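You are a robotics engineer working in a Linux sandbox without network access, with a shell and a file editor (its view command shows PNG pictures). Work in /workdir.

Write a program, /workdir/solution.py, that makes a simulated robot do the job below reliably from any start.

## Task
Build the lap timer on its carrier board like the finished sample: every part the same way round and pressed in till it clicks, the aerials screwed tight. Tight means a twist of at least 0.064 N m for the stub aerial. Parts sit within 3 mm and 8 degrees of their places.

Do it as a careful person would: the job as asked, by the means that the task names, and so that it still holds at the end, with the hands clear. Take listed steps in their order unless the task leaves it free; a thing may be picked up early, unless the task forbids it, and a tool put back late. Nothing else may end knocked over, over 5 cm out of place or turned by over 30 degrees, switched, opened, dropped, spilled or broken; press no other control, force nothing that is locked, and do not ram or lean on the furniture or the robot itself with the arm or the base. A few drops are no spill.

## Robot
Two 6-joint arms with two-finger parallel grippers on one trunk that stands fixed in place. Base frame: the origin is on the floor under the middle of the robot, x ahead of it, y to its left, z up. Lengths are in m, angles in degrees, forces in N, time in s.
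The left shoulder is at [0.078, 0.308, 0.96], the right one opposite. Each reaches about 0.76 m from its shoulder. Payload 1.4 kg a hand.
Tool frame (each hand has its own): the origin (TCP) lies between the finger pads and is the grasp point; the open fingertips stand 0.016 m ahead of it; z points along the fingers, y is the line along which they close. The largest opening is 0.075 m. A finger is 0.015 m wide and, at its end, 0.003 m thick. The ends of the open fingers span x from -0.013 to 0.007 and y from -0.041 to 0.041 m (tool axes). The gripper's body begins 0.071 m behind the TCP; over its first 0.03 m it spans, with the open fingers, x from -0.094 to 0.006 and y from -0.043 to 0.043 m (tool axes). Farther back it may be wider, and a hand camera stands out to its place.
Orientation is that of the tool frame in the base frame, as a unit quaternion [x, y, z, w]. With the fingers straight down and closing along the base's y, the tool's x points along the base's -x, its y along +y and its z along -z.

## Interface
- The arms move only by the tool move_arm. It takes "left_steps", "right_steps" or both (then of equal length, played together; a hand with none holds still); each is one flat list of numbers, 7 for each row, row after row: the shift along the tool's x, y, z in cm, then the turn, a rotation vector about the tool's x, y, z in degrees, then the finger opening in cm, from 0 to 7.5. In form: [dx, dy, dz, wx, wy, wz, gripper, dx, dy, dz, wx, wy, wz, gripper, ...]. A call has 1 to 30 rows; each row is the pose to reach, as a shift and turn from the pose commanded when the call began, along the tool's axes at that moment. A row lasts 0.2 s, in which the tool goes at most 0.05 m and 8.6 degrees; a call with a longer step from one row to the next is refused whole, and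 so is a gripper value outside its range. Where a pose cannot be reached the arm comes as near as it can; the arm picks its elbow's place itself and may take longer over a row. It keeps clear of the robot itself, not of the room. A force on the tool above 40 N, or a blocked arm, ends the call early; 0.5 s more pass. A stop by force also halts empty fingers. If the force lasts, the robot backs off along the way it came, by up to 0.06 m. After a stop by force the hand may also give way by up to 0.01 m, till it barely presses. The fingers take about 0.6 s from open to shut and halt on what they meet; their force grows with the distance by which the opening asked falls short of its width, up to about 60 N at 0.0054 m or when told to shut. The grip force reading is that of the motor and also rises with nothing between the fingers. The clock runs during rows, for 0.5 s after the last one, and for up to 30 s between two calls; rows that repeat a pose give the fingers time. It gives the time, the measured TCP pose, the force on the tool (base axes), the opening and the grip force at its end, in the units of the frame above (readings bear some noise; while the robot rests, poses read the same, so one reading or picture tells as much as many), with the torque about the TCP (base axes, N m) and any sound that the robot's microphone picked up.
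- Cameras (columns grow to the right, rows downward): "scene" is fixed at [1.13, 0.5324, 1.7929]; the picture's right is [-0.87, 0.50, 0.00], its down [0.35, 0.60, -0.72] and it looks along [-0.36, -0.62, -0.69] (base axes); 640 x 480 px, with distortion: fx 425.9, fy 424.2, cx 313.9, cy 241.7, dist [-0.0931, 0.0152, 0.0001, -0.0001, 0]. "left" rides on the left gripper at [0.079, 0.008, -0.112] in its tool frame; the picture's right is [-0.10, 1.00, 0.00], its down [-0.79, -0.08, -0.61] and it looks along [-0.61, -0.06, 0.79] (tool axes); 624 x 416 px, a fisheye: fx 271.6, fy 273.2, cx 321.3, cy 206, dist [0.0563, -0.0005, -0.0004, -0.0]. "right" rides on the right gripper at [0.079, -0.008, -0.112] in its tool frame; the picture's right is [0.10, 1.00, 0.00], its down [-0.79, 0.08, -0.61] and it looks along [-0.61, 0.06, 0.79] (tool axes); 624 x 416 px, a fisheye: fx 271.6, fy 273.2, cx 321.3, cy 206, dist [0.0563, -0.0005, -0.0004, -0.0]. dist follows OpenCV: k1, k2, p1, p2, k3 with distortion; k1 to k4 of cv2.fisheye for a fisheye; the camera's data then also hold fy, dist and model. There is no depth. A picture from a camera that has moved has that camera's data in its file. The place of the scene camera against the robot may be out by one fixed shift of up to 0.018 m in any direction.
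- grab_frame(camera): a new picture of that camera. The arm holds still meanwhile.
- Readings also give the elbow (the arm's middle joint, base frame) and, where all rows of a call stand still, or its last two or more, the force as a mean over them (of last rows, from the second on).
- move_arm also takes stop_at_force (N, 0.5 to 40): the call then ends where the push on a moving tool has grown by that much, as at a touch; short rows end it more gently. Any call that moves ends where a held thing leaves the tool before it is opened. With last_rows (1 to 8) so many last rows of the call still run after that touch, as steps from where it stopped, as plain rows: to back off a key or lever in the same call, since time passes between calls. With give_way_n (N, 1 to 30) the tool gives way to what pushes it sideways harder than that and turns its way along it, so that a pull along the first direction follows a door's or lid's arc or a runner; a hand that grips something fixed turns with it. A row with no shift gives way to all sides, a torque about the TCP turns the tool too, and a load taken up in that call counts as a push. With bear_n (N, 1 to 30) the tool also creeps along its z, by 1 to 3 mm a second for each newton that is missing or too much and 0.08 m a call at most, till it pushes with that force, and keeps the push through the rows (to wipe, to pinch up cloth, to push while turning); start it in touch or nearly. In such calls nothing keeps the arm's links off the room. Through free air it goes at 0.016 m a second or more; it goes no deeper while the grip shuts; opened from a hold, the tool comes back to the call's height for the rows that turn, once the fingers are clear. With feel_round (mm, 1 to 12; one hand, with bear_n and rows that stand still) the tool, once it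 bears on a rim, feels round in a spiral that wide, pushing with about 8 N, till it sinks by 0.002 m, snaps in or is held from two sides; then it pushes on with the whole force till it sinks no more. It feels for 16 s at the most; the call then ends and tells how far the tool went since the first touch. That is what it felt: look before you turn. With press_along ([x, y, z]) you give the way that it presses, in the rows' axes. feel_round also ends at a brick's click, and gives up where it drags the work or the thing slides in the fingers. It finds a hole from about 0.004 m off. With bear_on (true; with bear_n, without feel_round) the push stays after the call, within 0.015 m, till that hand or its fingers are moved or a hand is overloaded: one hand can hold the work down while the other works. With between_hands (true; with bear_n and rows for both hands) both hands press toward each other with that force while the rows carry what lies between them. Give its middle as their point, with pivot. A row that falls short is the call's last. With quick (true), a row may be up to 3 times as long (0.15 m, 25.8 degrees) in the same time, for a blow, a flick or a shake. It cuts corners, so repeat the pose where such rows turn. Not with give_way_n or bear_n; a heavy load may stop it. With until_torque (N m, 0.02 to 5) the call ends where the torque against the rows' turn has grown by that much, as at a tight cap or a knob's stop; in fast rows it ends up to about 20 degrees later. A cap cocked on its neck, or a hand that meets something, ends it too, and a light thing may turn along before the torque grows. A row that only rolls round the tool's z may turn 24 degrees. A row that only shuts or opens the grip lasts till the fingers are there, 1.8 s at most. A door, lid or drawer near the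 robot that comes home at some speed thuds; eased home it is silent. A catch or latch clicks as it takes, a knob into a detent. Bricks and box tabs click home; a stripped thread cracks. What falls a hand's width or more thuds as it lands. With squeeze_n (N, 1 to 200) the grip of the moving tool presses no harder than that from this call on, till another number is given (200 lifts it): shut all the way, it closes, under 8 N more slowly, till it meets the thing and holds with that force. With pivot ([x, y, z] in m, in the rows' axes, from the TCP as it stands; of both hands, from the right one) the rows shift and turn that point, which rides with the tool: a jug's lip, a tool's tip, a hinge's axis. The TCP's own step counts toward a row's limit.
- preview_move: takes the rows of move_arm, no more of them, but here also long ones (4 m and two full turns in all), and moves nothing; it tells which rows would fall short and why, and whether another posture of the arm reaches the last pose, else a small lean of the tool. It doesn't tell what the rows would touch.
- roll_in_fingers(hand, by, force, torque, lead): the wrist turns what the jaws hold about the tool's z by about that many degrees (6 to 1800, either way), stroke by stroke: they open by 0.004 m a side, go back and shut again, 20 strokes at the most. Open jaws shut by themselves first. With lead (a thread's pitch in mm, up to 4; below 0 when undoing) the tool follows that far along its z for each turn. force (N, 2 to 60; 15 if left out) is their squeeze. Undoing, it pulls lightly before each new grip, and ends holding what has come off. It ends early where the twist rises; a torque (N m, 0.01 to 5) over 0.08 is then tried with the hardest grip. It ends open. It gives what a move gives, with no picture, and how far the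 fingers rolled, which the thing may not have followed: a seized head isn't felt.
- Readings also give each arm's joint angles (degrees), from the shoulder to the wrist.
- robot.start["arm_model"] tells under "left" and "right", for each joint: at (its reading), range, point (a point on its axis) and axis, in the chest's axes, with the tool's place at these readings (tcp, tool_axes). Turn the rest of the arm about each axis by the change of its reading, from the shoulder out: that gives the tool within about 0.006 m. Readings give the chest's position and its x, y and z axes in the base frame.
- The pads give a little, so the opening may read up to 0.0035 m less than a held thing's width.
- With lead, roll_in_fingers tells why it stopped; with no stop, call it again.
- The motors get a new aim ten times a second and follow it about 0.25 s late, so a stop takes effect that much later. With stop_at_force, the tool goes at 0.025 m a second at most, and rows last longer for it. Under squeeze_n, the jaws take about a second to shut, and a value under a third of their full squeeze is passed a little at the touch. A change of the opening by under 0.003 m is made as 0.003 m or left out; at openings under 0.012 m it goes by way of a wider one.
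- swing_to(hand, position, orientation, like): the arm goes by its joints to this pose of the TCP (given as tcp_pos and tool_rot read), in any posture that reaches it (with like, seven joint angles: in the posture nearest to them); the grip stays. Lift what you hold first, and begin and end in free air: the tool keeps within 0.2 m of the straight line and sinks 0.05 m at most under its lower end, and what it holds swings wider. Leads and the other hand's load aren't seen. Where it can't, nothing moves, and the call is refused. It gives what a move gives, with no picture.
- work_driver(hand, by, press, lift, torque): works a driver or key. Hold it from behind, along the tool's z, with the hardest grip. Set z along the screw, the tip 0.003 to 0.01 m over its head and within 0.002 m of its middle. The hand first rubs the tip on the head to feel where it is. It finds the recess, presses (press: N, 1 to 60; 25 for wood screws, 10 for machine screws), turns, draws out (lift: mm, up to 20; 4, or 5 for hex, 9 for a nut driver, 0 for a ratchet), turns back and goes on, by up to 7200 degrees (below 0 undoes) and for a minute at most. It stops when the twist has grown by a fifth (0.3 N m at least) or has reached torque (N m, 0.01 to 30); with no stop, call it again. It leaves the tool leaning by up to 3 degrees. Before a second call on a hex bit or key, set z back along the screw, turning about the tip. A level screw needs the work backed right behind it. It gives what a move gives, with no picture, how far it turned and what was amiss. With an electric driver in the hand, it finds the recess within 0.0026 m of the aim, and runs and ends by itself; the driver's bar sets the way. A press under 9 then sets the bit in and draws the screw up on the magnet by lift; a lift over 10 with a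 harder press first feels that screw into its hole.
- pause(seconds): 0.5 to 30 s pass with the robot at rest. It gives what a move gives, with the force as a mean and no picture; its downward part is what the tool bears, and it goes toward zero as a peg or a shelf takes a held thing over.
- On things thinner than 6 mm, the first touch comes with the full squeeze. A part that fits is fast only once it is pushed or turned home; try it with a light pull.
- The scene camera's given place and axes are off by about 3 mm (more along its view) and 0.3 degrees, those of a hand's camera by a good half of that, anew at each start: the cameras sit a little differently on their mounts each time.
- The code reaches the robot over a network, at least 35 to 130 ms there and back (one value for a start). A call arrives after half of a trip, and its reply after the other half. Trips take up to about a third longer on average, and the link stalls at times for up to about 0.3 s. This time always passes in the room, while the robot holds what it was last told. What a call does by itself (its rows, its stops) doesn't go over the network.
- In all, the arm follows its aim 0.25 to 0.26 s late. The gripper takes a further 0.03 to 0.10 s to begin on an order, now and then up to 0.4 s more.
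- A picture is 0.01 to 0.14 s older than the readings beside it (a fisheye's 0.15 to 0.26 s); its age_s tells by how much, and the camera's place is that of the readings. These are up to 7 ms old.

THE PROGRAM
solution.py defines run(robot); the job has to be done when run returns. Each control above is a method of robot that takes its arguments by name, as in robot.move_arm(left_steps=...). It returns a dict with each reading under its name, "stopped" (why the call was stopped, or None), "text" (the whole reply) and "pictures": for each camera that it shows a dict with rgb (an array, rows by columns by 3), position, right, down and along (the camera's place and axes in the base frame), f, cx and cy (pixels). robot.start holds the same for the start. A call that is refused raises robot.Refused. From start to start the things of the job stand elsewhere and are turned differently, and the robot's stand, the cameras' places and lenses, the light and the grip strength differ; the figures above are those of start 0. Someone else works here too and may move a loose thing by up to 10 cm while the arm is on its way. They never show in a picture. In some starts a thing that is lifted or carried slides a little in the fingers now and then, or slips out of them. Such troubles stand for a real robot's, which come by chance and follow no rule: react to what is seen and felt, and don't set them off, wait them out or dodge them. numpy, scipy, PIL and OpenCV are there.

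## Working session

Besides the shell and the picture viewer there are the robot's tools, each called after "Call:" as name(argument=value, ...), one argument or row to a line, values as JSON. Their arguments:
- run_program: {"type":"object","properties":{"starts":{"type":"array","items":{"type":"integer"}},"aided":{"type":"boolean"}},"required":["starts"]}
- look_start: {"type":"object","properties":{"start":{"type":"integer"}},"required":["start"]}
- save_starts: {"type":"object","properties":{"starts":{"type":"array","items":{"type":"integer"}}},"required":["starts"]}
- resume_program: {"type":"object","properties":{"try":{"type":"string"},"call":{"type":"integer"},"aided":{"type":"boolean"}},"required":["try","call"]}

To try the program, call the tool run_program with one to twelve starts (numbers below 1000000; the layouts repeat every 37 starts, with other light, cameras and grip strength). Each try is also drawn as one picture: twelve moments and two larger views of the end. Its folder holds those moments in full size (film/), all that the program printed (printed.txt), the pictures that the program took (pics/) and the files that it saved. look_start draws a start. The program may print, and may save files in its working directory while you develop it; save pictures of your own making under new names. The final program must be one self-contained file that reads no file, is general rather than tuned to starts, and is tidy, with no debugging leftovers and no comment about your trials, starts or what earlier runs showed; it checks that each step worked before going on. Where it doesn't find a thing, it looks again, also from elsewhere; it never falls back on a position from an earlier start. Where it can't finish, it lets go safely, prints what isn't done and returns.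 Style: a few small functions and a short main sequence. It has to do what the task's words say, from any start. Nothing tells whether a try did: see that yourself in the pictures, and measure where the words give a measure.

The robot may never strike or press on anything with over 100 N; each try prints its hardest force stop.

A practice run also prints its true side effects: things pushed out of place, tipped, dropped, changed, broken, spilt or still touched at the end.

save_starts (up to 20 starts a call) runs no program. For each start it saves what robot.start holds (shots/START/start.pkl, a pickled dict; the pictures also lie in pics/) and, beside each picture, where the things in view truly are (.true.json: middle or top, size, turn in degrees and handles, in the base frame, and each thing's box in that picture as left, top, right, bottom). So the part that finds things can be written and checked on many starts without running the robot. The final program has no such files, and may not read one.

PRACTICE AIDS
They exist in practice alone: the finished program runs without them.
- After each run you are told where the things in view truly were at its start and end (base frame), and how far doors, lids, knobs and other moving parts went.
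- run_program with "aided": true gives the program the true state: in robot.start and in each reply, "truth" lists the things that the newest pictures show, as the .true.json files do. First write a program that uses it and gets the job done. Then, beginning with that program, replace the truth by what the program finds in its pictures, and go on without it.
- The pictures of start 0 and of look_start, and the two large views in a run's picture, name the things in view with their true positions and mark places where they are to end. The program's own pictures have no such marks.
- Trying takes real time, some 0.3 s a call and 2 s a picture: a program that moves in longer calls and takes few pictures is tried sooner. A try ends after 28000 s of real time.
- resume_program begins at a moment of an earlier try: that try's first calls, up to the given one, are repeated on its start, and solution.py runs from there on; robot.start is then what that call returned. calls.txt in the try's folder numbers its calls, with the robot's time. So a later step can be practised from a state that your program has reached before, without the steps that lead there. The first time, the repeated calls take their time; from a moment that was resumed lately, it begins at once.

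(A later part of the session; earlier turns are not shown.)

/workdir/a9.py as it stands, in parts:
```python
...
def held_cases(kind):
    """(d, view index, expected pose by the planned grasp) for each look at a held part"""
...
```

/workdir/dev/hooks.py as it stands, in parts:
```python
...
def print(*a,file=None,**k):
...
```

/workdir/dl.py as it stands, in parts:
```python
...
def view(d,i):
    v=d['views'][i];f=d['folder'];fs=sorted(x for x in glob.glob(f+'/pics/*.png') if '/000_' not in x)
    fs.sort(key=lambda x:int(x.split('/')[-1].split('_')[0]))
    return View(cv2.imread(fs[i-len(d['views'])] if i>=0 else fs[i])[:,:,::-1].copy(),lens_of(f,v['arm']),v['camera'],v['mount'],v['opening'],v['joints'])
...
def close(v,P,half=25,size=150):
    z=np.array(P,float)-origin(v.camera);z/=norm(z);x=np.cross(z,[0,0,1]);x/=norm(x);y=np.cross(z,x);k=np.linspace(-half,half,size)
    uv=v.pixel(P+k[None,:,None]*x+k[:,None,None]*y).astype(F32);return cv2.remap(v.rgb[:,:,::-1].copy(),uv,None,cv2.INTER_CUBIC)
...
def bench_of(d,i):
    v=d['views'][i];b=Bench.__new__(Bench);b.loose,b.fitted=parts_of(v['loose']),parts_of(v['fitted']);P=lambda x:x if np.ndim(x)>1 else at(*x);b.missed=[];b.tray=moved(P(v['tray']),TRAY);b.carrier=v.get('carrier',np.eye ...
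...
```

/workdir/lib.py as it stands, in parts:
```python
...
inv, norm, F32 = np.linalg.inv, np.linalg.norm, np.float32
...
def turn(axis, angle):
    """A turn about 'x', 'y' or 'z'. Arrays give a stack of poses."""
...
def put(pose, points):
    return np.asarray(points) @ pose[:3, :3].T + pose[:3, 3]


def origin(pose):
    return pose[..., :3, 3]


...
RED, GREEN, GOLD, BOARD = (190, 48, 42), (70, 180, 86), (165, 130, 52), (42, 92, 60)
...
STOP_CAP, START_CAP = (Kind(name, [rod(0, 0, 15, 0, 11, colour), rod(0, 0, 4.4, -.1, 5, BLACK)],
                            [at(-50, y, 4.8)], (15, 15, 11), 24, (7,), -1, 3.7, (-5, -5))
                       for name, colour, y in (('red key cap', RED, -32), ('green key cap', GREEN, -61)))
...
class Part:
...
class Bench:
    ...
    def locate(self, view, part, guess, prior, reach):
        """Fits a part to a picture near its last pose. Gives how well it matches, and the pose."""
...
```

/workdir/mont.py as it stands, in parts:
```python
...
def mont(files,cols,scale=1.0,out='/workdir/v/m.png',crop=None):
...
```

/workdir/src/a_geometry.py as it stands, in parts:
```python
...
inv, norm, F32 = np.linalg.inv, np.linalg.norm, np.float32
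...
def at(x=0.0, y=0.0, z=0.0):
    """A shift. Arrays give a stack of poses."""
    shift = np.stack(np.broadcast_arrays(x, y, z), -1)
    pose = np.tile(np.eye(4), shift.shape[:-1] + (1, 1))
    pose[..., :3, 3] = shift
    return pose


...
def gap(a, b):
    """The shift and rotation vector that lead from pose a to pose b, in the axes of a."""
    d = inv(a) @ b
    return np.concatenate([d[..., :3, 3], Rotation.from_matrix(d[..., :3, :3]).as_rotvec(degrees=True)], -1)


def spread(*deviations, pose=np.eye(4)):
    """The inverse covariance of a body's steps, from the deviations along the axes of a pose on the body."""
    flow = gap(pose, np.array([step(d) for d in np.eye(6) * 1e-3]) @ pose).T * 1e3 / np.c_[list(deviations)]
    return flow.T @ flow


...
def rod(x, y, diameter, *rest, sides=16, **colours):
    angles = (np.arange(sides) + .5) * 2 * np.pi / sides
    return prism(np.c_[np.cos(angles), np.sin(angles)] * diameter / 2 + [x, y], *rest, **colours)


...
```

```bash
cd /workdir; export OMP_NUM_THREADS=1 OPENBLAS_NUM_THREADS=1; sed -n 95,118p src/a_geometry.py; cat > a10.py <<'EOF'
from a9 import *
def run(kind,C,tag):
    R=[]
    for d,i,P,G,first in C:
        V=view(d,i);b=bench_of(d,i);b.loose=[p for p in b.loose if p.kind is not kind];p=Part(kind,P)
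        m,seen=b.locate(V,p,P,spread(2,.7,2,1,3,1,pose=G@at(z=12)),6)
        R.append(np.r_[gap(G,inv(seen)@P@G)[[0,1,2,4]],m])
    R=np.array(R);print(tag,len(R),'mean',R.mean(0),'sd',R.std(0),'max',abs(R).max(0),'min m %.2f'%R[:,4].min());return R
G=held_cases(START_CAP);Rd=held_cases(STOP_CAP)
g1=[c for c in G if c[4] and not c[0]['folder'].endswith('503')];r1=[c for c in Rd if c[4]];r2=[c for c in Rd if not c[4]]
g2=[c for j,c in enumerate(G) if not c[4] and (G[j-1][4]) and not c[0]['folder'].endswith('503')]
for name,mk in (('none',lambda c:()),('dark',lambda c:[[rod(0,0,15,0,11,np.multiply(c,.75),np.multiply(c,.3))]]),('dark+grey',lambda c:[[rod(0,0,15,0,11,np.multiply(c,.75),t)] for t in(np.multiply(c,.3),np.multiply(c,.25)+80)])):
    START_CAP.guises,STOP_CAP.guises=mk(GREEN),mk(RED);print(name)
    run(START_CAP,g1,' green taken');run(STOP_CAP,r1,' red taken');run(STOP_CAP,r2,' red board');run(START_CAP,g2,' green board')
EOF
python a10.py
```

```text
    corners: np.ndarray
    colours: np.ndarray


def moved(pose, solids):
    turned = [s.normals @ pose[:3, :3].T for s in solids]
    return [Solid(n, s.offsets + n @ origin(pose), put(pose, s.corners), s.colours) for s, n in zip(solids, turned)]


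def prism(outline, low, high, side, top=None, bottom=None):
    edges = np.roll(outline, -1, 0) - outline
    out = edges[:, ::-1] * [1, -1] / norm(edges, axis=1, keepdims=True)
    normals = np.r_[[[0, 0, 1], [0, 0, -1]], np.pad(out, ((0, 0), (0, 1)))]
    offsets = np.r_[high, -low, (out * outline).sum(1)]
    if np.abs(edges).max() > 30:  # long edges bulge in a fisheye picture
        outline = np.concatenate([outline + edges * share for share in np.arange(0, 1, .1)])
    corners = np.concatenate([np.c_[outline, np.full(len(outline), z)] for z in (low, high)])
    return Solid(normals, offsets, corners, np.array([top or side, bottom or side] + [side] * len(out), F32))


def box(x, y, length, width, *rest, **colours):
    return prism(np.array([[1, 1], [-1, 1], [-1, -1], [1, -1]]) * [length / 2, width / 2] + [x, y], *rest, **colours)


none
 green taken 22 mean [ 2.4  -0.1  -1.22 -1.65  0.67] sd [0.99 0.2  1.14 1.24 0.09] max [4.12 0.43 3.49 4.32 0.81] min m 0.48
 red taken 10 mean [ 1.91  0.06 -0.64 -0.9   0.72] sd [0.6  0.18 0.96 1.4  0.09] max [2.7  0.39 2.27 3.06 0.85] min m 0.58
 red board 21 mean [ 1.18 -0.05 -0.08 -0.9   0.71] sd [0.54 0.22 0.52 1.2  0.11] max [2.12 0.42 1.14 2.89 0.84] min m 0.47
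 green board 22 mean [ 0.5   0.01 -0.29 -0.32  0.28] sd [1.34 0.28 0.72 1.34 0.34] max [2.86 0.52 1.76 3.89 0.71] min m -0.28Traceback (most recent call last):
  File "/workdir/a10.py", line 13, in <module>
    START_CAP.guises,STOP_CAP.guises=mk(GREEN),mk(RED);print(name)
                                     ~~^^^^^^^
  File "/workdir/a10.py", line 12, in <lambda>
    for name,mk in (('none',lambda c:()),('dark',lambda c:[[rod(0,0,15,0,11,np.multiply(c,.75),np.multiply(c,.3))]]),('dark+grey',lambda c:[[rod(0,0,15,0,11,np.multiply(c,.75),t)] for t in(np.multiply(c,.3),np.multiply(c,.25)+80)])):
                                                            ~~~^^^^^^^^^^^^^^^^^^^^^^^^^^^^^^^^^^^^^^^^^^^^^^^^^^
  File "/workdir/lib.py", line 121, in rod
    return prism(np.c_[np.cos(angles), np.sin(angles)] * diameter / 2 + [x, y], *rest, **colours)
  File "/workdir/lib.py", line 112, in prism
    return Solid(normals, offsets, corners, np.array([top or side, bottom or side] + [side] * len(out), F32))
                                                      ^^^^^^^^^^^
ValueError: The truth value of an array with more than one element is ambiguous. Use a.any() or a.all()
```

```bash
cd /workdir; export OMP_NUM_THREADS=1 OPENBLAS_NUM_THREADS=1; sed -i 's/np.multiply(c,.75)/tuple(np.multiply(c,.75))/g; s/np.multiply(c,.3)/tuple(np.multiply(c,.3))/g; s/np.multiply(c,.25)+80/tuple(np.multiply(c,.25)+80)/' a10.py; cat >> a10.py <<'EOF'
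ims=[]
for kind,C in((START_CAP,g1[:10]),(STOP_CAP,r1),(STOP_CAP,r2[:10])):
  for d,i,P,G,first in C:
    V=view(d,i);b=bench_of(d,i);b.loose=[p for p in b.loose if p.kind is not kind];p=Part(kind,P)
    m,seen=b.locate(V,p,P,spread(2,.7,2,1,3,1,pose=G@at(z=12)),6);c=p.middle
    im=close(V,c,15,135)
    z=c-origin(V.camera);z/=norm(z);x=np.cross(z,[0,0,1]);x/=norm(x);y=np.cross(z,x)
    for pose,col in((P,(255,255,0)),(seen,(0,255,255))):
        for h in(0,11):
            Q=put(pose,turn('z',np.arange(0,360,15))[:,:3,0]*7.5+[0,0,h]);r=Q-origin(V.camera);Q=origin(V.camera)+r*(((c-origin(V.camera))@z)/(r@z))[:,None]-c
            for a,bb in zip(Q@x,Q@y): im[int(np.clip((bb+15)/30*134,0,134)),int(np.clip((a+15)/30*134,0,134))]=col
    ims.append(im)
mont(ims,10)
EOF
python a10.py
```

```text
none
 green taken 22 mean [ 2.4  -0.1  -1.22 -1.65  0.67] sd [0.99 0.2  1.14 1.24 0.09] max [4.12 0.43 3.49 4.32 0.81] min m 0.48
 red taken 10 mean [ 1.91  0.06 -0.64 -0.9   0.72] sd [0.6  0.18 0.96 1.4  0.09] max [2.7  0.39 2.27 3.06 0.85] min m 0.58
 red board 21 mean [ 1.18 -0.05 -0.08 -0.9   0.71] sd [0.54 0.22 0.52 1.2  0.11] max [2.12 0.42 1.14 2.89 0.84] min m 0.47
 green board 22 mean [ 0.5   0.01 -0.29 -0.32  0.28] sd [1.34 0.28 0.72 1.34 0.34] max [2.86 0.52 1.76 3.89 0.71] min m -0.28
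dark
 green taken 22 mean [ 2.46 -0.12 -1.5  -1.52  0.87] sd [1.01 0.19 1.24 1.27 0.08] max [4.12 0.45 3.67 4.32 0.97] min m 0.70
 red taken 10 mean [ 1.91  0.07 -0.73 -0.8   0.78] sd [0.64 0.19 1.15 1.42 0.12] max [2.93 0.39 3.26 2.94 0.9 ] min m 0.58
 red board 21 mean [ 1.19 -0.04 -0.08 -0.89  0.72] sd [0.53 0.21 0.52 1.2  0.12] max [2.12 0.42 1.14 2.89 0.84] min m 0.47
 green board 22 mean [ 1.4   0.08 -0.07 -1.19  0.69] sd [0.9  0.3  0.77 1.18 0.12] max [2.57 0.55 1.76 4.05 0.91] min m 0.47
dark+grey
 green taken 22 mean [ 2.46 -0.11 -1.5  -1.5   0.9 ] sd [1.02 0.17 1.25 1.26 0.04] max [4.1  0.45 3.67 4.25 0.97] min m 0.81
 red taken 10 mean [ 1.91  0.06 -0.73 -0.77  0.88] sd [0.64 0.19 1.15 1.41 0.05] max [2.93 0.39 3.26 2.94 0.97] min m 0.78
 red board 21 mean [ 1.32 -0.04 -0.06 -1.08  0.83] sd [0.67 0.2  0.72 1.35 0.04] max [2.72 0.4  1.69 3.96 0.92] min m 0.73
 green board 22 mean [ 1.4   0.09 -0.07 -1.19  0.73] sd [0.9  0.3  0.77 1.18 0.09] max [2.57 0.55 1.76 4.05 0.91] min m 0.53
```

View /workdir/v/m.png

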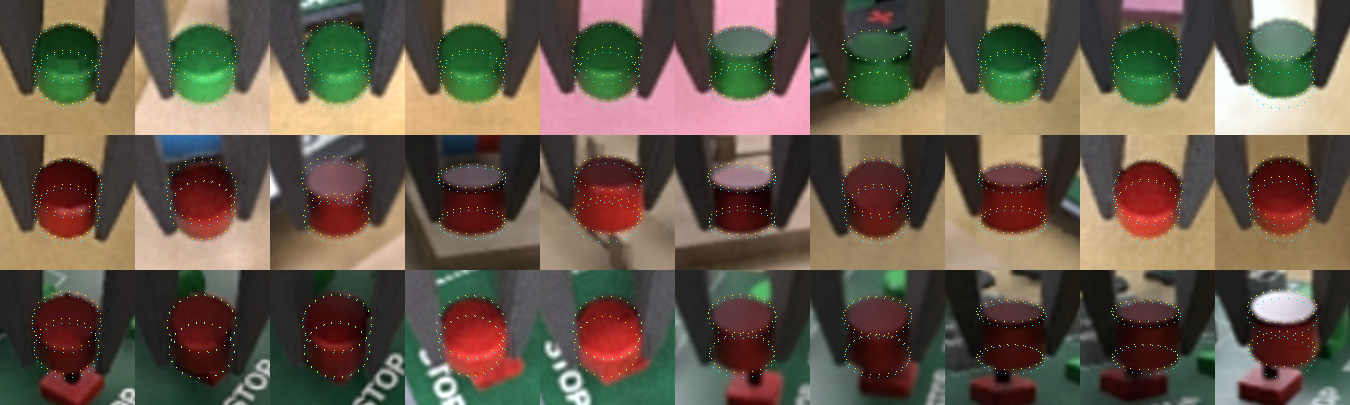

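```bash
cd /workdir; wc -l src/*.py; cat src/a_geometry.py src/b_models.py
```

```text
   132 src/a_geometry.py
   153 src/b_models.py
   291 src/c_vision.py
   282 src/d_detect.py
   335 src/e_arm.py
   175 src/f_plan.py
   136 src/g_bench.py
   433 src/h_job.py
  1937 total
"""Builds the lap timer on its carrier board.

Lengths are in mm and angles in degrees. Poses are 4 x 4 matrices in the carrier's frame:
x away from the robot, y to its left, z up from the top of the carrier's circuit board.
"""
from contextlib import suppress
from dataclasses import dataclass
from functools import cache, cached_property

import cv2
import numpy as np
from scipy.ndimage import map_coordinates, maximum_filter1d
from scipy.optimize import least_squares
from scipy.spatial import ConvexHull
from scipy.spatial.transform import Rotation

cv2.setNumThreads(1)
inv, norm, F32 = np.linalg.inv, np.linalg.norm, np.float32
UP = np.array([0, 0, 1.0])


class Trouble(Exception):
    """A step did not work."""


class Missing(Trouble):
    """A part is nowhere to be seen."""


# ---------------------------------------------------------------- poses and convex solids

def at(x=0.0, y=0.0, z=0.0):
    """A shift. Arrays give a stack of poses."""
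    shift = np.stack(np.broadcast_arrays(x, y, z), -1)
    pose = np.tile(np.eye(4), shift.shape[:-1] + (1, 1))
    pose[..., :3, 3] = shift
    return pose


def turn(axis, angle):
    """A turn about 'x', 'y' or 'z'. Arrays give a stack of poses."""
    a, b = {'x': (1, 2), 'y': (2, 0), 'z': (0, 1)}[axis]
    angle = np.radians(angle)
    pose = np.tile(np.eye(4), np.shape(angle) + (1, 1))
    pose[..., a, a] = pose[..., b, b] = np.cos(angle)
    pose[..., b, a] = np.sin(angle)
    pose[..., a, b] = -np.sin(angle)
    return pose


def frame(axes, origin):
    pose = at(*origin)
    pose[:3, :3] = axes
    return pose


def step(change):
    """The pose of a shift and a rotation vector."""
    return frame(Rotation.from_rotvec(change[3:], degrees=True).as_matrix(), change[:3])


def gap(a, b):
    """The shift and rotation vector that lead from pose a to pose b, in the axes of a."""
    d = inv(a) @ b
    return np.concatenate([d[..., :3, 3], Rotation.from_matrix(d[..., :3, :3]).as_rotvec(degrees=True)], -1)


def spread(*deviations, pose=np.eye(4)):
    """The inverse covariance of a body's steps, from the deviations along the axes of a pose on the body."""
    flow = gap(pose, np.array([step(d) for d in np.eye(6) * 1e-3]) @ pose).T * 1e3 / np.c_[list(deviations)]
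    return flow.T @ flow


def put(pose, points):
    return np.asarray(points) @ pose[:3, :3].T + pose[:3, 3]


def origin(pose):
    return pose[..., :3, 3]


def facing(eye, point):
    """The pose at a point whose z runs along the line of sight and whose x is level."""
    along = point - origin(eye)
    across = np.cross(along, [.01, 0, 1])
    axes = np.stack([across, np.cross(along, across), along], 1)
    return frame(axes / norm(axes, axis=0), point)


@dataclass(eq=False)
class Solid:
    """The points p with normals @ p <= offsets; each face has a colour."""
    normals: np.ndarray
    offsets: np.ndarray
    corners: np.ndarray
    colours: np.ndarray


def moved(pose, solids):
    turned = [s.normals @ pose[:3, :3].T for s in solids]
    return [Solid(n, s.offsets + n @ origin(pose), put(pose, s.corners), s.colours) for s, n in zip(solids, turned)]


def prism(outline, low, high, side, top=None, bottom=None):
    edges = np.roll(outline, -1, 0) - outline
    out = edges[:, ::-1] * [1, -1] / norm(edges, axis=1, keepdims=True)
    normals = np.r_[[[0, 0, 1], [0, 0, -1]], np.pad(out, ((0, 0), (0, 1)))]
    offsets = np.r_[high, -low, (out * outline).sum(1)]
    if np.abs(edges).max() > 30:  # long edges bulge in a fisheye picture
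        outline = np.concatenate([outline + edges * share for share in np.arange(0, 1, .1)])
    corners = np.concatenate([np.c_[outline, np.full(len(outline), z)] for z in (low, high)])
    return Solid(normals, offsets, corners, np.array([top or side, bottom or side] + [side] * len(out), F32))


def box(x, y, length, width, *rest, **colours):
    return prism(np.array([[1, 1], [-1, 1], [-1, -1], [1, -1]]) * [length / 2, width / 2] + [x, y], *rest, **colours)


def rod(x, y, diameter, *rest, sides=16, **colours):
    angles = (np.arange(sides) + .5) * 2 * np.pi / sides
    return prism(np.c_[np.cos(angles), np.sin(angles)] * diameter / 2 + [x, y], *rest, **colours)


def hull(points, colour):
    planes = np.unique(ConvexHull(points).equations.round(5), axis=0)
    return Solid(planes[:, :3], -planes[:, 3], np.array(points), np.array([colour] * len(planes), F32))


def corners(solids):
    return np.concatenate([s.corners for s in solids])


# ---------------------------------------------------------------- the carrier, the bench, the parts, the hand

BLACK, DARK, GREY, SILVER, WHITE = (28, 28, 30), (38, 36, 38), (120, 120, 120), (180, 180, 182), (195, 195, 196)
RED, GREEN, GOLD, BOARD = (190, 48, 42), (70, 180, 86), (165, 130, 52), (42, 92, 60)
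ORANGE, YELLOW, BRICK, MAROON = (204, 106, 55), (182, 150, 38), (135, 38, 30), (95, 16, 14)
PURPLE, NAVY, BLUE, STEEL = (88, 52, 135), (28, 52, 115), (66, 132, 175), (138, 136, 142)
WOOD, PINK, PLANK, SLATE = (183, 155, 106), (197, 140, 158), (173, 149, 116), (130, 130, 132)
CARRIER_HEIGHT = 771.6
BENCH = -11.6
ROWS = (-81, -27, 27, 81)


def socket(x, y, length, width, low=0.0):
    walls = [box(x + s * (length - 1.5) / 2, y, 1.5, width, low, low + 6.8, GREY, WHITE) for s in (1, -1)]
    walls += [box(x, y + s * (width - 1.5) / 2, length - 3, 1.5, low, low + 6.8, GREY, WHITE) for s in (1, -1)]
    for wall in walls:
        wall.colours[wall.normals[:, :2] @ (wall.corners.mean(0)[:2] - [x, y]) < -.5] = 74
    return walls + [box(x, y, length - 1.5, width - 1.5, low, low + .3, (45, 45, 45))]


def legend(x, y, length, width, colour=(115, 150, 132)):
    return [box(x, y, length, width, 0, .05, colour)]


def bay(x, y, length, width, spacing, far, near):
    """The two sockets of a module and the print round them."""
    solids = socket(x + spacing, y, 8.05, far + 3.6) + socket(x - spacing, y, 8.05, near + 3.6)
    for s in (1, -1):
        solids += legend(x + s * (length + 3) / 2, y, .6, width + 3, WHITE)
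        solids += legend(x, y + s * (width + 3) / 2, length + 3, .6, WHITE)
    return solids + legend(x, y, 4.5, min(width - 3, 29))


def carrier():
    solids = [box(0, 0, 140.6, 219.6, -2, 0, BOARD), box(0, 0, 146.3, 225.6, BENCH, -2, (68, 70, 84))]
    for y in ROWS:
        solids += bay(30, y, 28, 24, 10, 18, 11)
        solids += [rod(58, y, 11, 0, 5.9, GOLD, sides=6), rod(58, y, 5.5, 0, 10.8, GOLD, sides=10)]
    solids += bay(-32, 4, 48, 22, 19, 16, 10) + bay(-10, -44, 26, 40, 9, 26, 14) + bay(-10, -93, 24, 20, 8, 15, 9)
    solids += socket(58, 54, 12.6, 14.6) + socket(58, -54, 13.6, 13.6)
    for y, colour in ((-32, RED), (-61, GREEN)):
        solids += [box(-50, y, 11.8, 11.8, 0, 4.8, colour), rod(-50, y, 3.9, 0, 8.5, DARK, sides=8)]
    solids += [box(-50, -93, 12.8, 12.8, 0, 6.7, (100, 98, 108)), rod(-50, -93, 6, 0, 16, GREY, sides=10)]
    for x in (-14, -50):
        solids += [box(x, 68, 19, 72, 0, 1.8, DARK), box(x, 33.6, 19, 3.2, 0, 13.8, DARK, RED),
                   box(x, 102.4, 19, 3.2, 0, 13.8, DARK),
                   box(x, 53.2, 2.3, 9.6, 0, 1.9, RED), box(x, 53.2, 9.6, 2.3, 0, 1.9, RED)]
        solids += [box(x + a, 68 + b, 2.7, 7.6, 0, 10.8, DARK) for a in (10.9, -10.9) for b in (23.7, -23.7)]
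    solids += [rod(x, y, 6, 0, 1.5, GREY, sides=8) for x in (66, -66) for y in (105.5, -105.5)]
    for words in ((45, 54, 4, 15), (45, -54, 3.5, 19), (-62, -32, 5, 18), (-62, -61, 4.5, 19), (-64, -91, 5, 19),
                  (-66, 67, 4.5, 52)):
        solids += legend(*words)
    return solids


def module(length, width, spacing, far, near, colour, strip):
    """A module's two headers, its board and its white strip, which marks the +x end."""
    x, along, across = strip
    return [box(spacing, 0, 4.5, far, 0, 6.4, BLACK), box(-spacing, 0, 4.5, near, 0, 6.4, BLACK),
            box(0, 0, length, width, 6.4, 8, colour), box(x, 0, along, across, 6.4, 8.2, WHITE)]


@dataclass(eq=False)
class Kind:
    """A sort of part. Its origin is the middle of its underside; a cell's is its minus end."""
    name: str
    solids: list
    seats: list       # its poses on the finished board
    size: tuple
    symmetry: int     # how many turns about z look and fit alike
    holds: tuple      # heights at which it may be gripped
    floor: float      # how low the fingertips may reach on it when it goes in
    rim: float        # how far over its seat it rests when it misses
    lean: tuple       # how far it is tipped along x and y to hook an edge into its socket; below 0 if it has the hole
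    round: bool = True
    guises: tuple = ()  # what else it may look like

    @cached_property
    def bulk(self):
        """Points all through it, about its middle."""
        points = (np.indices((11, 11, 11)).reshape(3, -1).T - 5) / 11 * self.size
        inside = [((points + [0, 0, self.size[2] / 2]) @ s.normals.T <= s.offsets).all(1) for s in self.solids]
        return points[np.any(inside, 0)]


LOGGER_SOCKETS = socket(8, 0, 8.05, 17.7, 8.1) + socket(-8, 0, 8.05, 11.7, 8.1)
FINS = [box(-3, y * 3.53, 17.2, 1.15, 8, 16, MAROON, BRICK) for y in range(-2, 3)]
RECEIVER = Kind('video receiver', module(28, 24, 10, 18, 11, BLACK, (11.66, 3.3, 20))
                + [box(-2.05, 0, 21.3, 22.1, 8, 15, SILVER), box(4.4, 0, 5, 17, 8, 15.1, ORANGE)],
                [at(30, y) for y in ROWS], (28, 24, 15), 1, (7.2,), .8, 6.8, (8, 4), False)
PROCESSOR = Kind('processor', module(48, 22, 19, 16, 10, BOARD, (19, 4.15, 16.4)) + LOGGER_SOCKETS
                 + [box(-20.1, 0, 6.8, 8.3, 8, 10.8, STEEL), box(.4, 0, 8.7, 8.7, 8, 9, BLACK)],
                 [at(-32, 4)], (48, 22, 14.9), 1, (7.2,), .8, 6.8, (7, 4), False)
LOGGER = Kind('logger', module(24, 22, 8, 15, 9, PURPLE, (9.3, 3.3, 18.7))
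              + [box(-2.16, 0, 16.5, 20.8, 8, 13, STEEL), box(-2, 0, 11, 13.1, 8, 13.1, PURPLE)],
              [at(-32, 4, 8.1)], (24, 22, 13), 1, (7.2,), .8, 6.8, (8, 4), False)
DISPLAY = Kind('display', module(26, 40, 9, 26, 14, NAVY, (10.6, 3.1, 28.5)) + [box(-2.3, 0, 20, 38.9, 8, 14, BLACK)],
               [at(-10, -44)], (26, 40, 14), 1, (7.2,), .8, 6.8, (8, 4), False)
POWER = Kind('power module', module(24, 20, 8, 15, 9, BRICK, (9.1, 3.3, 16.6)) + FINS + [box(-3, 0, 17.2, 14, 8, 10, MAROON)],
             [at(-10, -93)], (24, 20, 16), 1, (7.2,), .8, 6.8, (8, 4), False)
BUZZER = Kind('buzzer', [box(0, 0, 10.2, 10.2, 0, 5.9, BLACK), rod(0, 0, 16, 5.9, 17, DARK), rod(0, 0, 3.3, 7, 17.1, GREY)],
              [at(58, -54)], (16, 16, 17), 4, (14,), 8.5, 6.8, (6, 6))
FUSE = Kind('fuse', [box(0, 0, 9, 11, 0, 6.8, DARK), box(0, 0, 12, 14, 6.8, 20, YELLOW),
                     box(0, 0, 7.3, 9.6, 19, 20.1, WHITE)],
            [at(58, 54)], (12, 14, 20), 2, (15.5,), 8.5, 6.8, (6, 6), False)
CELL = Kind('cell', [rod(0, 0, 18, 0, 53.9, BLUE), rod(0, 0, 18.1, 53.9, 64.2, RED), rod(0, 0, 7, 60, 65.5, SILVER)],
            [at(x, 100.5, 10.8) @ turn('x', 90) for x in (-14, -50)], (18, 18, 65), 24, (32.5,), -1, 12, (0, 4))
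AERIAL = Kind('stub aerial', [rod(0, 0, 11.4, 0, 8.15, GOLD), rod(0, 0, 5.5, -.1, 5, BLACK),
                              rod(0, 0, 13, 8.15, 47.6, DARK), rod(0, 0, 7.5, 40, 50, DARK)],
              [at(58, y, 5.9) for y in ROWS], (13, 13, 50), 24, (27, 40), 10, 4.9, (-4, -4))
STOP_CAP, START_CAP = (Kind(name, [rod(0, 0, 15, 0, 11, colour), rod(0, 0, 4.4, -.1, 5, BLACK)],
                            [at(-50, y, 4.8)], (15, 15, 11), 24, (7,), -1, 3.7, (-5, -5))
                       for name, colour, y in (('red key cap', RED, -32), ('green key cap', GREEN, -61)))
KNOB = Kind('menu knob', [rod(0, 0, 20, 0, 16, (165, 152, 140), (152, 150, 154)), rod(0, 0, 6.5, -.1, 5, BLACK)],
            [at(-50, -93, 8)], (20, 20, 16), 24, (9,), -1, 8, (-5, -5),
            guises=[[rod(0, 0, 18.6, 15, 16, (grey, grey, grey + 6))] for grey in (40, 110, 180)])  # it mirrors
KINDS = (FUSE, BUZZER, AERIAL, RECEIVER, POWER, DISPLAY, PROCESSOR, LOGGER, CELL, KNOB, START_CAP, STOP_CAP)


def kit_tray():
    solids = [box(-38, 234, 203, 168, 0, 10, PLANK)] + [rod(42, y, 5, 0, 16, SILVER) for y in (168, 212, 256, 300)]
    for x in (-16, -68):
        solids += [box(x, 234, 18.5, 64, 0, 12, PLANK)]
        solids += [box(x + a, 234 + b, 2.6, 8, 0, 21, PLANK) for a in (10.7, -10.7) for b in (24, -24)]
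    return moved(at(z=BENCH), solids)


CARRIER = carrier()
TABLE = box(20.5, -176, 400, 1050, -32, BENCH, (90, 60, 45), WOOD)
LEDGE = box(20.5, 449, 400, 200, -50, -32, SLATE)  # the lower table at the bench's left end
MAT = [box(-77.5, -290, 128, 280, BENCH, BENCH + 6, PINK)]
TRAY = kit_tray()
SAMPLE = moved(at(97.4, -300.2, -1.5), CARRIER + [s for k in KINDS for seat in k.seats for s in moved(seat, k.solids)])
SIGN = [rod(168, -143, 72, BENCH, 2, DARK), box(170, -143, 30, 110, BENCH, 130, DARK)]
SCALE, DRONE = box(180, 250, 172, 152, BENCH, 8, DARK), box(200, -520, 190, 170, BENCH, 90, DARK)
BIN = box(60, 450, 394, 146, -32, -2, DARK)
FIXTURES = SAMPLE + SIGN + [SCALE, DRONE, BIN]

# Cross-sections of a finger from tip to root: tool z, front x, back x, thickness.
FINGER = np.array([(16, 5, -6, 3), (-13, 6.6, -30.7, 7), (-38, 7, -55, 17), (-48, 7, -95, 23), (-71, 7, -95, 24)])


def finger_rings(opening, side):
    return np.array([[(x, side * (opening / 2 + y), z) for x, y in ((front, .4), (front, t), (back, t), (back, .5))]
                     for z, front, back, t in FINGER])


def hand_solids(opening):
    rings = [finger_rings(opening, side) for side in (1, -1)]
    pieces = [hull(np.r_[r[i], r[i + 1]], DARK) for i in range(len(FINGER) - 1) for r in rings]
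    return pieces + [box(-44, 0, 100, 86, -101, -69, DARK)]
```

```bash
cd /workdir; cat src/c_vision.py
```

```text
# ---------------------------------------------------------------- drawing solids and fitting them to pictures

SIDE_LIGHT = (.72, .66, .6)


def blur(image, sigma):
    return cv2.GaussianBlur(image, (0, 0), sigma)


def grow(image, pixels):
    return cv2.dilate(image, cv2.getStructuringElement(cv2.MORPH_ELLIPSE, (2 * pixels + 1,) * 2))


def tones(rgb):
    """Brightness and two colour differences, all logarithmic."""
    return np.log(np.asarray(rgb, F32) + 15) @ np.array([[.33, .9, .45], [.34, -.9, .45], [.33, 0, -.9]], F32)


def mean4(samples):
    return (samples[:, :, 0] + samples[:, :, 1] + samples[:, :, 2] + samples[:, :, 3]) * F32(.25)


class Lens:
    """A hand's fisheye, with four sample rays through each pixel."""

    def __init__(self, picture):
        self.focal = np.array([picture['f'], picture['fy']])
        self.centre = np.array([picture['cx'], picture['cy']])
        self.dist = picture['dist']
        self.size = np.array(picture['rgb'].shape[1::-1])
        pixels = np.stack(np.meshgrid(*map(np.arange, self.size)), -1)
        samples = pixels[:, :, None] + np.array([[-1, -3], [3, -1], [1, 3], [-3, 1]]) / 8
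        self.rays = np.ascontiguousarray(np.moveaxis(self.ray(samples), -1, 0), F32)
        self.lit = norm((pixels - self.centre) / self.focal, axis=-1) < 1.15

    def bend(self, angle):
        return angle * np.polyval([*self.dist[3::-1], 1], angle ** 2)

    def pixel(self, points):
        off = np.hypot(points[..., 0], points[..., 1]) + 1e-9
        return points[..., :2] * (self.bend(np.arctan2(off, points[..., 2])) / off)[..., None] * self.focal + self.centre

    def ray(self, pixels):
        flat = (pixels - self.centre) / self.focal
        off = norm(flat, axis=-1, keepdims=True) + 1e-12
        angles = np.linspace(0, 1.6, 3000)
        angle = np.interp(off, self.bend(angles), angles)
        return np.concatenate([flat / off * np.sin(angle), np.cos(angle)], -1)

    def window(self, points, pad):
        pixels = self.pixel(points)
        low = np.clip(pixels.min(0) - pad, 0, self.size - 8).astype(int)
        high = np.clip(pixels.max(0) + pad, low + 8, self.size).astype(int)
        return np.s_[low[1]:high[1], low[0]:high[0]]


class Drawing:
    """Bodies, each (solids, pose in the camera's frame), as a lens sees them within a window."""

    def __init__(self, lens, bodies, window):
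        self.rays = lens.rays[(slice(None), *window)]
        self.face = np.zeros(self.rays.shape[1:], np.int32)
        self.nearness = np.zeros(self.rays.shape[1:], F32)
        faces, count = [np.array([[-1, *WOOD, 0, 0, 0]])], 1
        for body, (solids, pose) in enumerate(bodies):
            eye = origin(inv(pose))
            pixels = lens.pixel(put(pose, corners(solids))) - [window[1].start, window[0].start]
            firsts = np.cumsum([0] + [len(s.corners) for s in solids[:-1]])
            lows = np.maximum(np.minimum.reduceat(pixels, firsts) - 1, 0).astype(int)
            highs = np.minimum(np.maximum.reduceat(pixels, firsts) + 2.5, self.face.shape[1::-1]).astype(int)
            for solid, (left, top), (right, bottom) in zip(solids, lows, highs):
                if right > left and bottom > top:
                    self.cast(solid.normals @ pose[:3, :3].T, solid.offsets - solid.normals @ eye,
                              np.s_[top:bottom, left:right], count)
                count += len(solid.offsets)
            colours = np.concatenate([s.colours for s in solids])
            faces.append(np.c_[np.full(len(colours), body), colours, np.concatenate([s.normals for s in solids])])
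        faces = np.concatenate(faces)
        self.body, self.colours, self.normals = faces[:, 0], faces[:, 1:4].astype(F32), faces[:, 4:]

    def cast(self, normals, distances, part, first):
        front = np.flatnonzero(distances < 0)
        if len(front):
            cuts = (normals / distances[:, None]).astype(F32) @ self.rays[(slice(None), *part)].reshape(3, -1)
            entry, nearness = cuts[front].min(0), self.nearness[part]
            hit = (entry > cuts[distances >= 0].max(0)) & (entry > nearness.ravel())
            nearness[hit.reshape(nearness.shape)] = entry[hit]
            self.face[part][hit.reshape(nearness.shape)] = first + front[cuts[front][:, hit].argmin(0)]

    def paint(self, image, usable, sigma, palette):
        """The drawing in the colours that suit the picture: one for each sort of face, shaded on large ones."""
        sorts = np.unique(np.c_[self.body, self.colours, np.round(self.normals * 1.4)], axis=0, return_inverse=True)[1]
        sort = sorts.ravel()[self.face]
        if palette is None:
            palette = np.zeros((sorts.max() + 1, 3), F32)
            palette[sorts.ravel()] = self.colours
            inside, outside = usable & (sort.min(2) > 0), usable & (sort.max(2) == 0)
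            if inside.any():
                palette *= np.clip(image[inside].mean(0) / mean4(palette[sort])[inside].mean(0), .6, 1.8).mean()
            if outside.any():
                palette[0] = np.median(image[outside], 0)
        seen = sort[usable].ravel()
        counts = np.bincount(seen, minlength=len(palette))
        covers = [blur(mean4((sort == k).astype(F32)), sigma) for k in sorted({0, *np.flatnonzero(counts > 12000)})]

        def painted():
            drawn = blur(mean4(palette[sort]), sigma)
            rest = image - drawn
            for cover in covers:
                pure = cover ** 4 * usable
                drawn += (cover / (blur(pure, 5 * sigma) + .01))[..., None] * blur(rest * pure[..., None], 5 * sigma)
            return drawn

        rest = np.clip(image - painted(), -50, 50)[usable]
        sums = np.stack([np.bincount(seen, np.repeat(rest[:, c], 4), len(palette)) for c in range(3)], 1)
        palette = palette + (sums / (counts[:, None] + 20)).astype(F32)
        return painted(), palette


@dataclass
class View:
    """A hand camera's picture with the camera's pose, the jaws' opening and the joints' readings."""
    rgb: np.ndarray
    lens: Lens
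    camera: np.ndarray
    mount: np.ndarray
    opening: float
    joints: np.ndarray
    information: np.ndarray = None  # what the carrier tells of the camera's pose, where it shows

    def __post_init__(self):
        self.hand = hand_solids(self.opening)
        self.clear = self.beside(self.hand)
        self.beyond_tips = self.beside(self.hand[4:])

    def beside(self, solids):
        """The pixels that these pieces of the hand leave free."""
        hidden = np.zeros(self.rgb.shape[:2], np.uint8)
        for solid in solids:
            outline = self.lens.pixel(put(inv(self.mount), solid.corners)).round().astype(np.int32)
            cv2.fillConvexPoly(hidden, cv2.convexHull(outline), 1)
        hidden[int(self.lens.pixel(put(inv(self.mount), [6, 0, -66]))[1]):] = 1
        return (grow(hidden, 3) == 0) & self.lens.lit

    @property
    def tool(self):
        return self.camera @ inv(self.mount)

    def pixel(self, points):
        return self.lens.pixel(put(inv(self.camera), points))

    def shows(self, solids):
        columns, rows = self.pixel(corners(solids)).T
        return map_coordinates(np.uint8(self.clear), [rows, columns], order=0).mean() > .85


def edge_equations(view, bodies, sigma, palette, usable):
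    """Normal equations for the step of the first body that brings its drawn edges onto the picture's."""
    solids, pose = bodies[0]
    window = view.lens.window(put(pose, corners(solids)), 8)
    drawing, usable = Drawing(view.lens, bodies, window), usable[window]
    image = blur(view.rgb[window].astype(F32), np.sqrt(sigma ** 2 - .45))
    drawn, palette = drawing.paint(image, usable, sigma, palette)
    body = drawing.body[drawing.face]
    own, other = (cv2.dilate(np.where(mine, drawing.nearness, 0).max(2), None, iterations=int(sigma + more))
                  for mine, more in ((body == 0, .6), (body > 0, 1.2)))
    slope = np.stack([cv2.Sobel(drawn, -1, a, 1 - a, scale=1 / 8) for a in (1, 0)], -1)
    edge = usable & (own > other * .985) & ((slope ** 2).sum((2, 3)) > 9)
    if edge.sum() < 20:
        return np.zeros((6, 6)), np.zeros(6), palette, 0.0
    points = put(inv(pose), drawing.rays[:, edge].mean(2).T / own[edge][:, None])
    pixels = view.lens.pixel(put(pose, points))
    flow = np.stack([view.lens.pixel(put(pose @ step(d), points)) - pixels for d in np.eye(6) * 1e-3], -1) * 1e3
    rest = image - drawn
    trust = 1 / (1 + blur((rest ** 2).sum(2), 1.5)[edge] / 500)
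    weight = trust / (60 * sigma)
    rows = (slope[edge] @ flow * weight[:, None, None]).reshape(-1, 6)
    return rows.T @ rows, -rows.T @ (rest[edge] * weight[:, None]).ravel(), palette, float((trust ** 2).mean())


def align(view, solids, pose, guess, prior, others=(), sigmas=(2, 2, 1.3, 1.3, .9, .9, .9)):
    """Refines a body's pose. The prior is the guess's inverse covariance, in the body's axes.

    Gives the pose, the information that the picture adds and how well the edges agree (0 to 1).
    """
    eye, palette = inv(view.camera), None
    others = [(view.hand[:4], inv(view.mount))] + [(s, eye @ p) for s, p in others]
    for sigma in sigmas:
        matrix, pull, palette, agreement = edge_equations(view, [(solids, eye @ pose), *others], sigma, palette,
                                                          view.beyond_tips)
        pose = pose @ step(np.linalg.solve(matrix + prior, pull + prior @ gap(pose, guess)))
    return pose, matrix, agreement


def match_patches(view, solids, reach, size):
    """Corrects the camera's pose roughly by seeking patches of the drawn solids. Gives how many agree."""
    lens, pose = view.lens, inv(view.camera)
    window = lens.window(put(pose, corners(solids)), 4)
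    drawing = Drawing(lens, [(solids, pose)], window)
    drawn = blur(mean4(drawing.colours[drawing.face]), 1.2)
    image = cv2.copyMakeBorder(blur(view.rgb.astype(F32), 1), *[reach] * 4, cv2.BORDER_REPLICATE)
    drawn, image = drawn - blur(drawn, 5), (image - blur(image, 5))[window[0].start:, window[1].start:]
    points, pixels = [], []
    for y in range(0, drawn.shape[0] - size + 1, size // 2):
        for x in range(0, drawn.shape[1] - size + 1, size // 2):
            patch, middle = np.s_[y:y + size, x:x + size], (y + size // 2, x + size // 2)
            if drawing.face[middle].min() and view.clear[window][patch].mean() > .85 and drawn[patch].std() > 8:
                field_of_search = image[y:y + size + 2 * reach, x:x + size + 2 * reach]
                _, best, _, place = cv2.minMaxLoc(cv2.matchTemplate(field_of_search, drawn[patch], cv2.TM_CCOEFF_NORMED))
                pixel = np.array([window[1].start + middle[1], window[0].start + middle[0]])
                if best > .45:
                    points.append(put(view.camera, lens.ray(pixel) / drawing.nearness[middle].mean()))
                    pixels.append(pixel + place - reach)
    if len(points) < 5:
        return 0

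    def misses(change):
        return lens.pixel(put(pose @ step(change), points)) - pixels

    change = np.zeros(6)
    for scale in (reach / 4, 1.5):
        change = least_squares(lambda c: np.r_[misses(c).ravel(), c * np.repeat([.07, .3], 3)], change,
                               loss='cauchy', f_scale=scale).x
    view.camera = inv(pose @ step(change))
    return int((norm(misses(change), axis=1) < 2.5).sum())


def register(view, solids, others=(), reaches=(16,), doubt=3.0):
    """Fixes the camera's pose by the carrier in its picture. Gives the fit's information, or None."""
    before = view.camera
    agreeing = min(match_patches(view, solids, reach, 24 + reach // 3) for reach in reaches)
    start, view.camera = before @ inv(view.camera), before
    if agreeing < 10:
        return None
    prior = spread(*[doubt] * 3, *[doubt / 4] * 3, pose=before)
    pose, information, _ = align(view, solids, start, np.eye(4), prior, others, (1.5, 1.1, .9, .9))
    view.camera = inv(pose) @ before
    return information


def likeness(view, solids, pose, scenery, reach=0):
    """How well the drawn body correlates with the picture where it fits best, and the pose that puts it there."""
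    eye = inv(view.camera)
    window = view.lens.window(put(eye @ pose, corners(solids)), 4)
    bodies = [(solids, eye @ pose), (view.hand[:4], inv(view.mount))] + [(s, eye @ p) for s, p in scenery]
    drawing = Drawing(view.lens, bodies, window)
    upward = np.where(drawing.body == 0, drawing.normals @ pose[2, :3], drawing.normals[:, 2]).clip(0, 1)[:, None]
    drawn = tones(blur(mean4((drawing.colours * (SIDE_LIGHT + upward * np.subtract(1, SIDE_LIGHT)))[drawing.face]), 1))
    own = grow(np.uint8((drawing.body[drawing.face] == 0).any(2)), 3).astype(F32) * view.clear[window]
    wider = tuple(slice(part.start, part.stop + 2 * reach) for part in window)
    seen, usable = (cv2.copyMakeBorder(image, *[reach] * 4, cv2.BORDER_CONSTANT)[wider]
                    for image in (tones(blur(view.rgb.astype(F32), .6)), view.clear.astype(F32)))

    def total(image, template):
        return cv2.matchTemplate(usable * image, own * template, cv2.TM_CCORR).astype(float)

    count, products, powers = total(1, 1) + 1e-3, 0, np.zeros((2, 1, 1))
    for a, b in zip(np.moveaxis(seen - seen.mean((0, 1)), -1, 0), np.moveaxis(drawn - drawn.mean((0, 1)), -1, 0)):
        sums = total(a, 1), total(1, b)
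        products = products + total(a, b) - sums[0] * sums[1] / count
        powers = powers + np.array([total(a * a, 1), total(1, b * b)]) - np.square(sums) / count
    scores = products / np.sqrt(np.abs(powers.prod(0)) + 1) * np.minimum(count / (.7 * own.sum() + 1), 1)
    row, column = np.unravel_index(scores.argmax(), scores.shape)
    middle = put(eye @ pose, corners(solids).mean(0))
    shift = view.lens.ray(view.lens.pixel(middle) + [column - reach, row - reach]) * norm(middle) - middle
    return scores.max(), at(*view.camera[:3, :3] @ shift) @ pose


def finger_offset(view, mount):
    """Where the TCP is in the camera's frame, from the edges of the open fingers."""
    grey, eye = blur(view.rgb.astype(F32).mean(2), .7), inv(mount)
    z, across, rows = np.arange(14, -37, -2.), np.arange(-9, 9.01, .1), []
    front, back, thick = (np.interp(-z, -FINGER[:, 0], column) for column in FINGER.T[1:])
    for side in (1, -1):
        outer = np.c_[front, side * (view.opening / 2 + thick), z]
        inner = np.c_[back, np.full(len(z), side * (view.opening / 2 + .5)), z][:11]
        for edge, way in ((put(eye, outer), side), (put(eye, inner), -side)):
            pixels = view.lens.pixel(edge)
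            normal = np.gradient(pixels, axis=0)[:, ::-1] * [1, -1]
            normal *= np.sign(normal[:, :1]) * way / norm(normal, axis=1, keepdims=True)
            lines = pixels[:, None] + normal[:, None] * across[:, None]
            shade = map_coordinates(grey, [lines[..., 1], lines[..., 0]])
            rise = (shade[:, 10:] - shade[:, :-10]) / (shade[:, :-10] + 20)
            rise *= np.minimum.accumulate(shade, 1)[:, :-10] < 70
            flow = [((view.lens.pixel(edge + d) - pixels) * normal).sum(1) * 10 for d in np.eye(3) * .1]
            rows.append(np.stack([across[5:-5][rise.argmax(1)], *flow], 1) * np.clip(rise.max(1) / .4, 0, 1)[:, None])
    rows = np.concatenate(rows)
    fit = least_squares(lambda x: np.r_[rows[:, 1:] @ x - rows[:, 0], x * .15], np.zeros(3), loss='cauchy', f_scale=.4)
    return origin(eye) + fit.x
```

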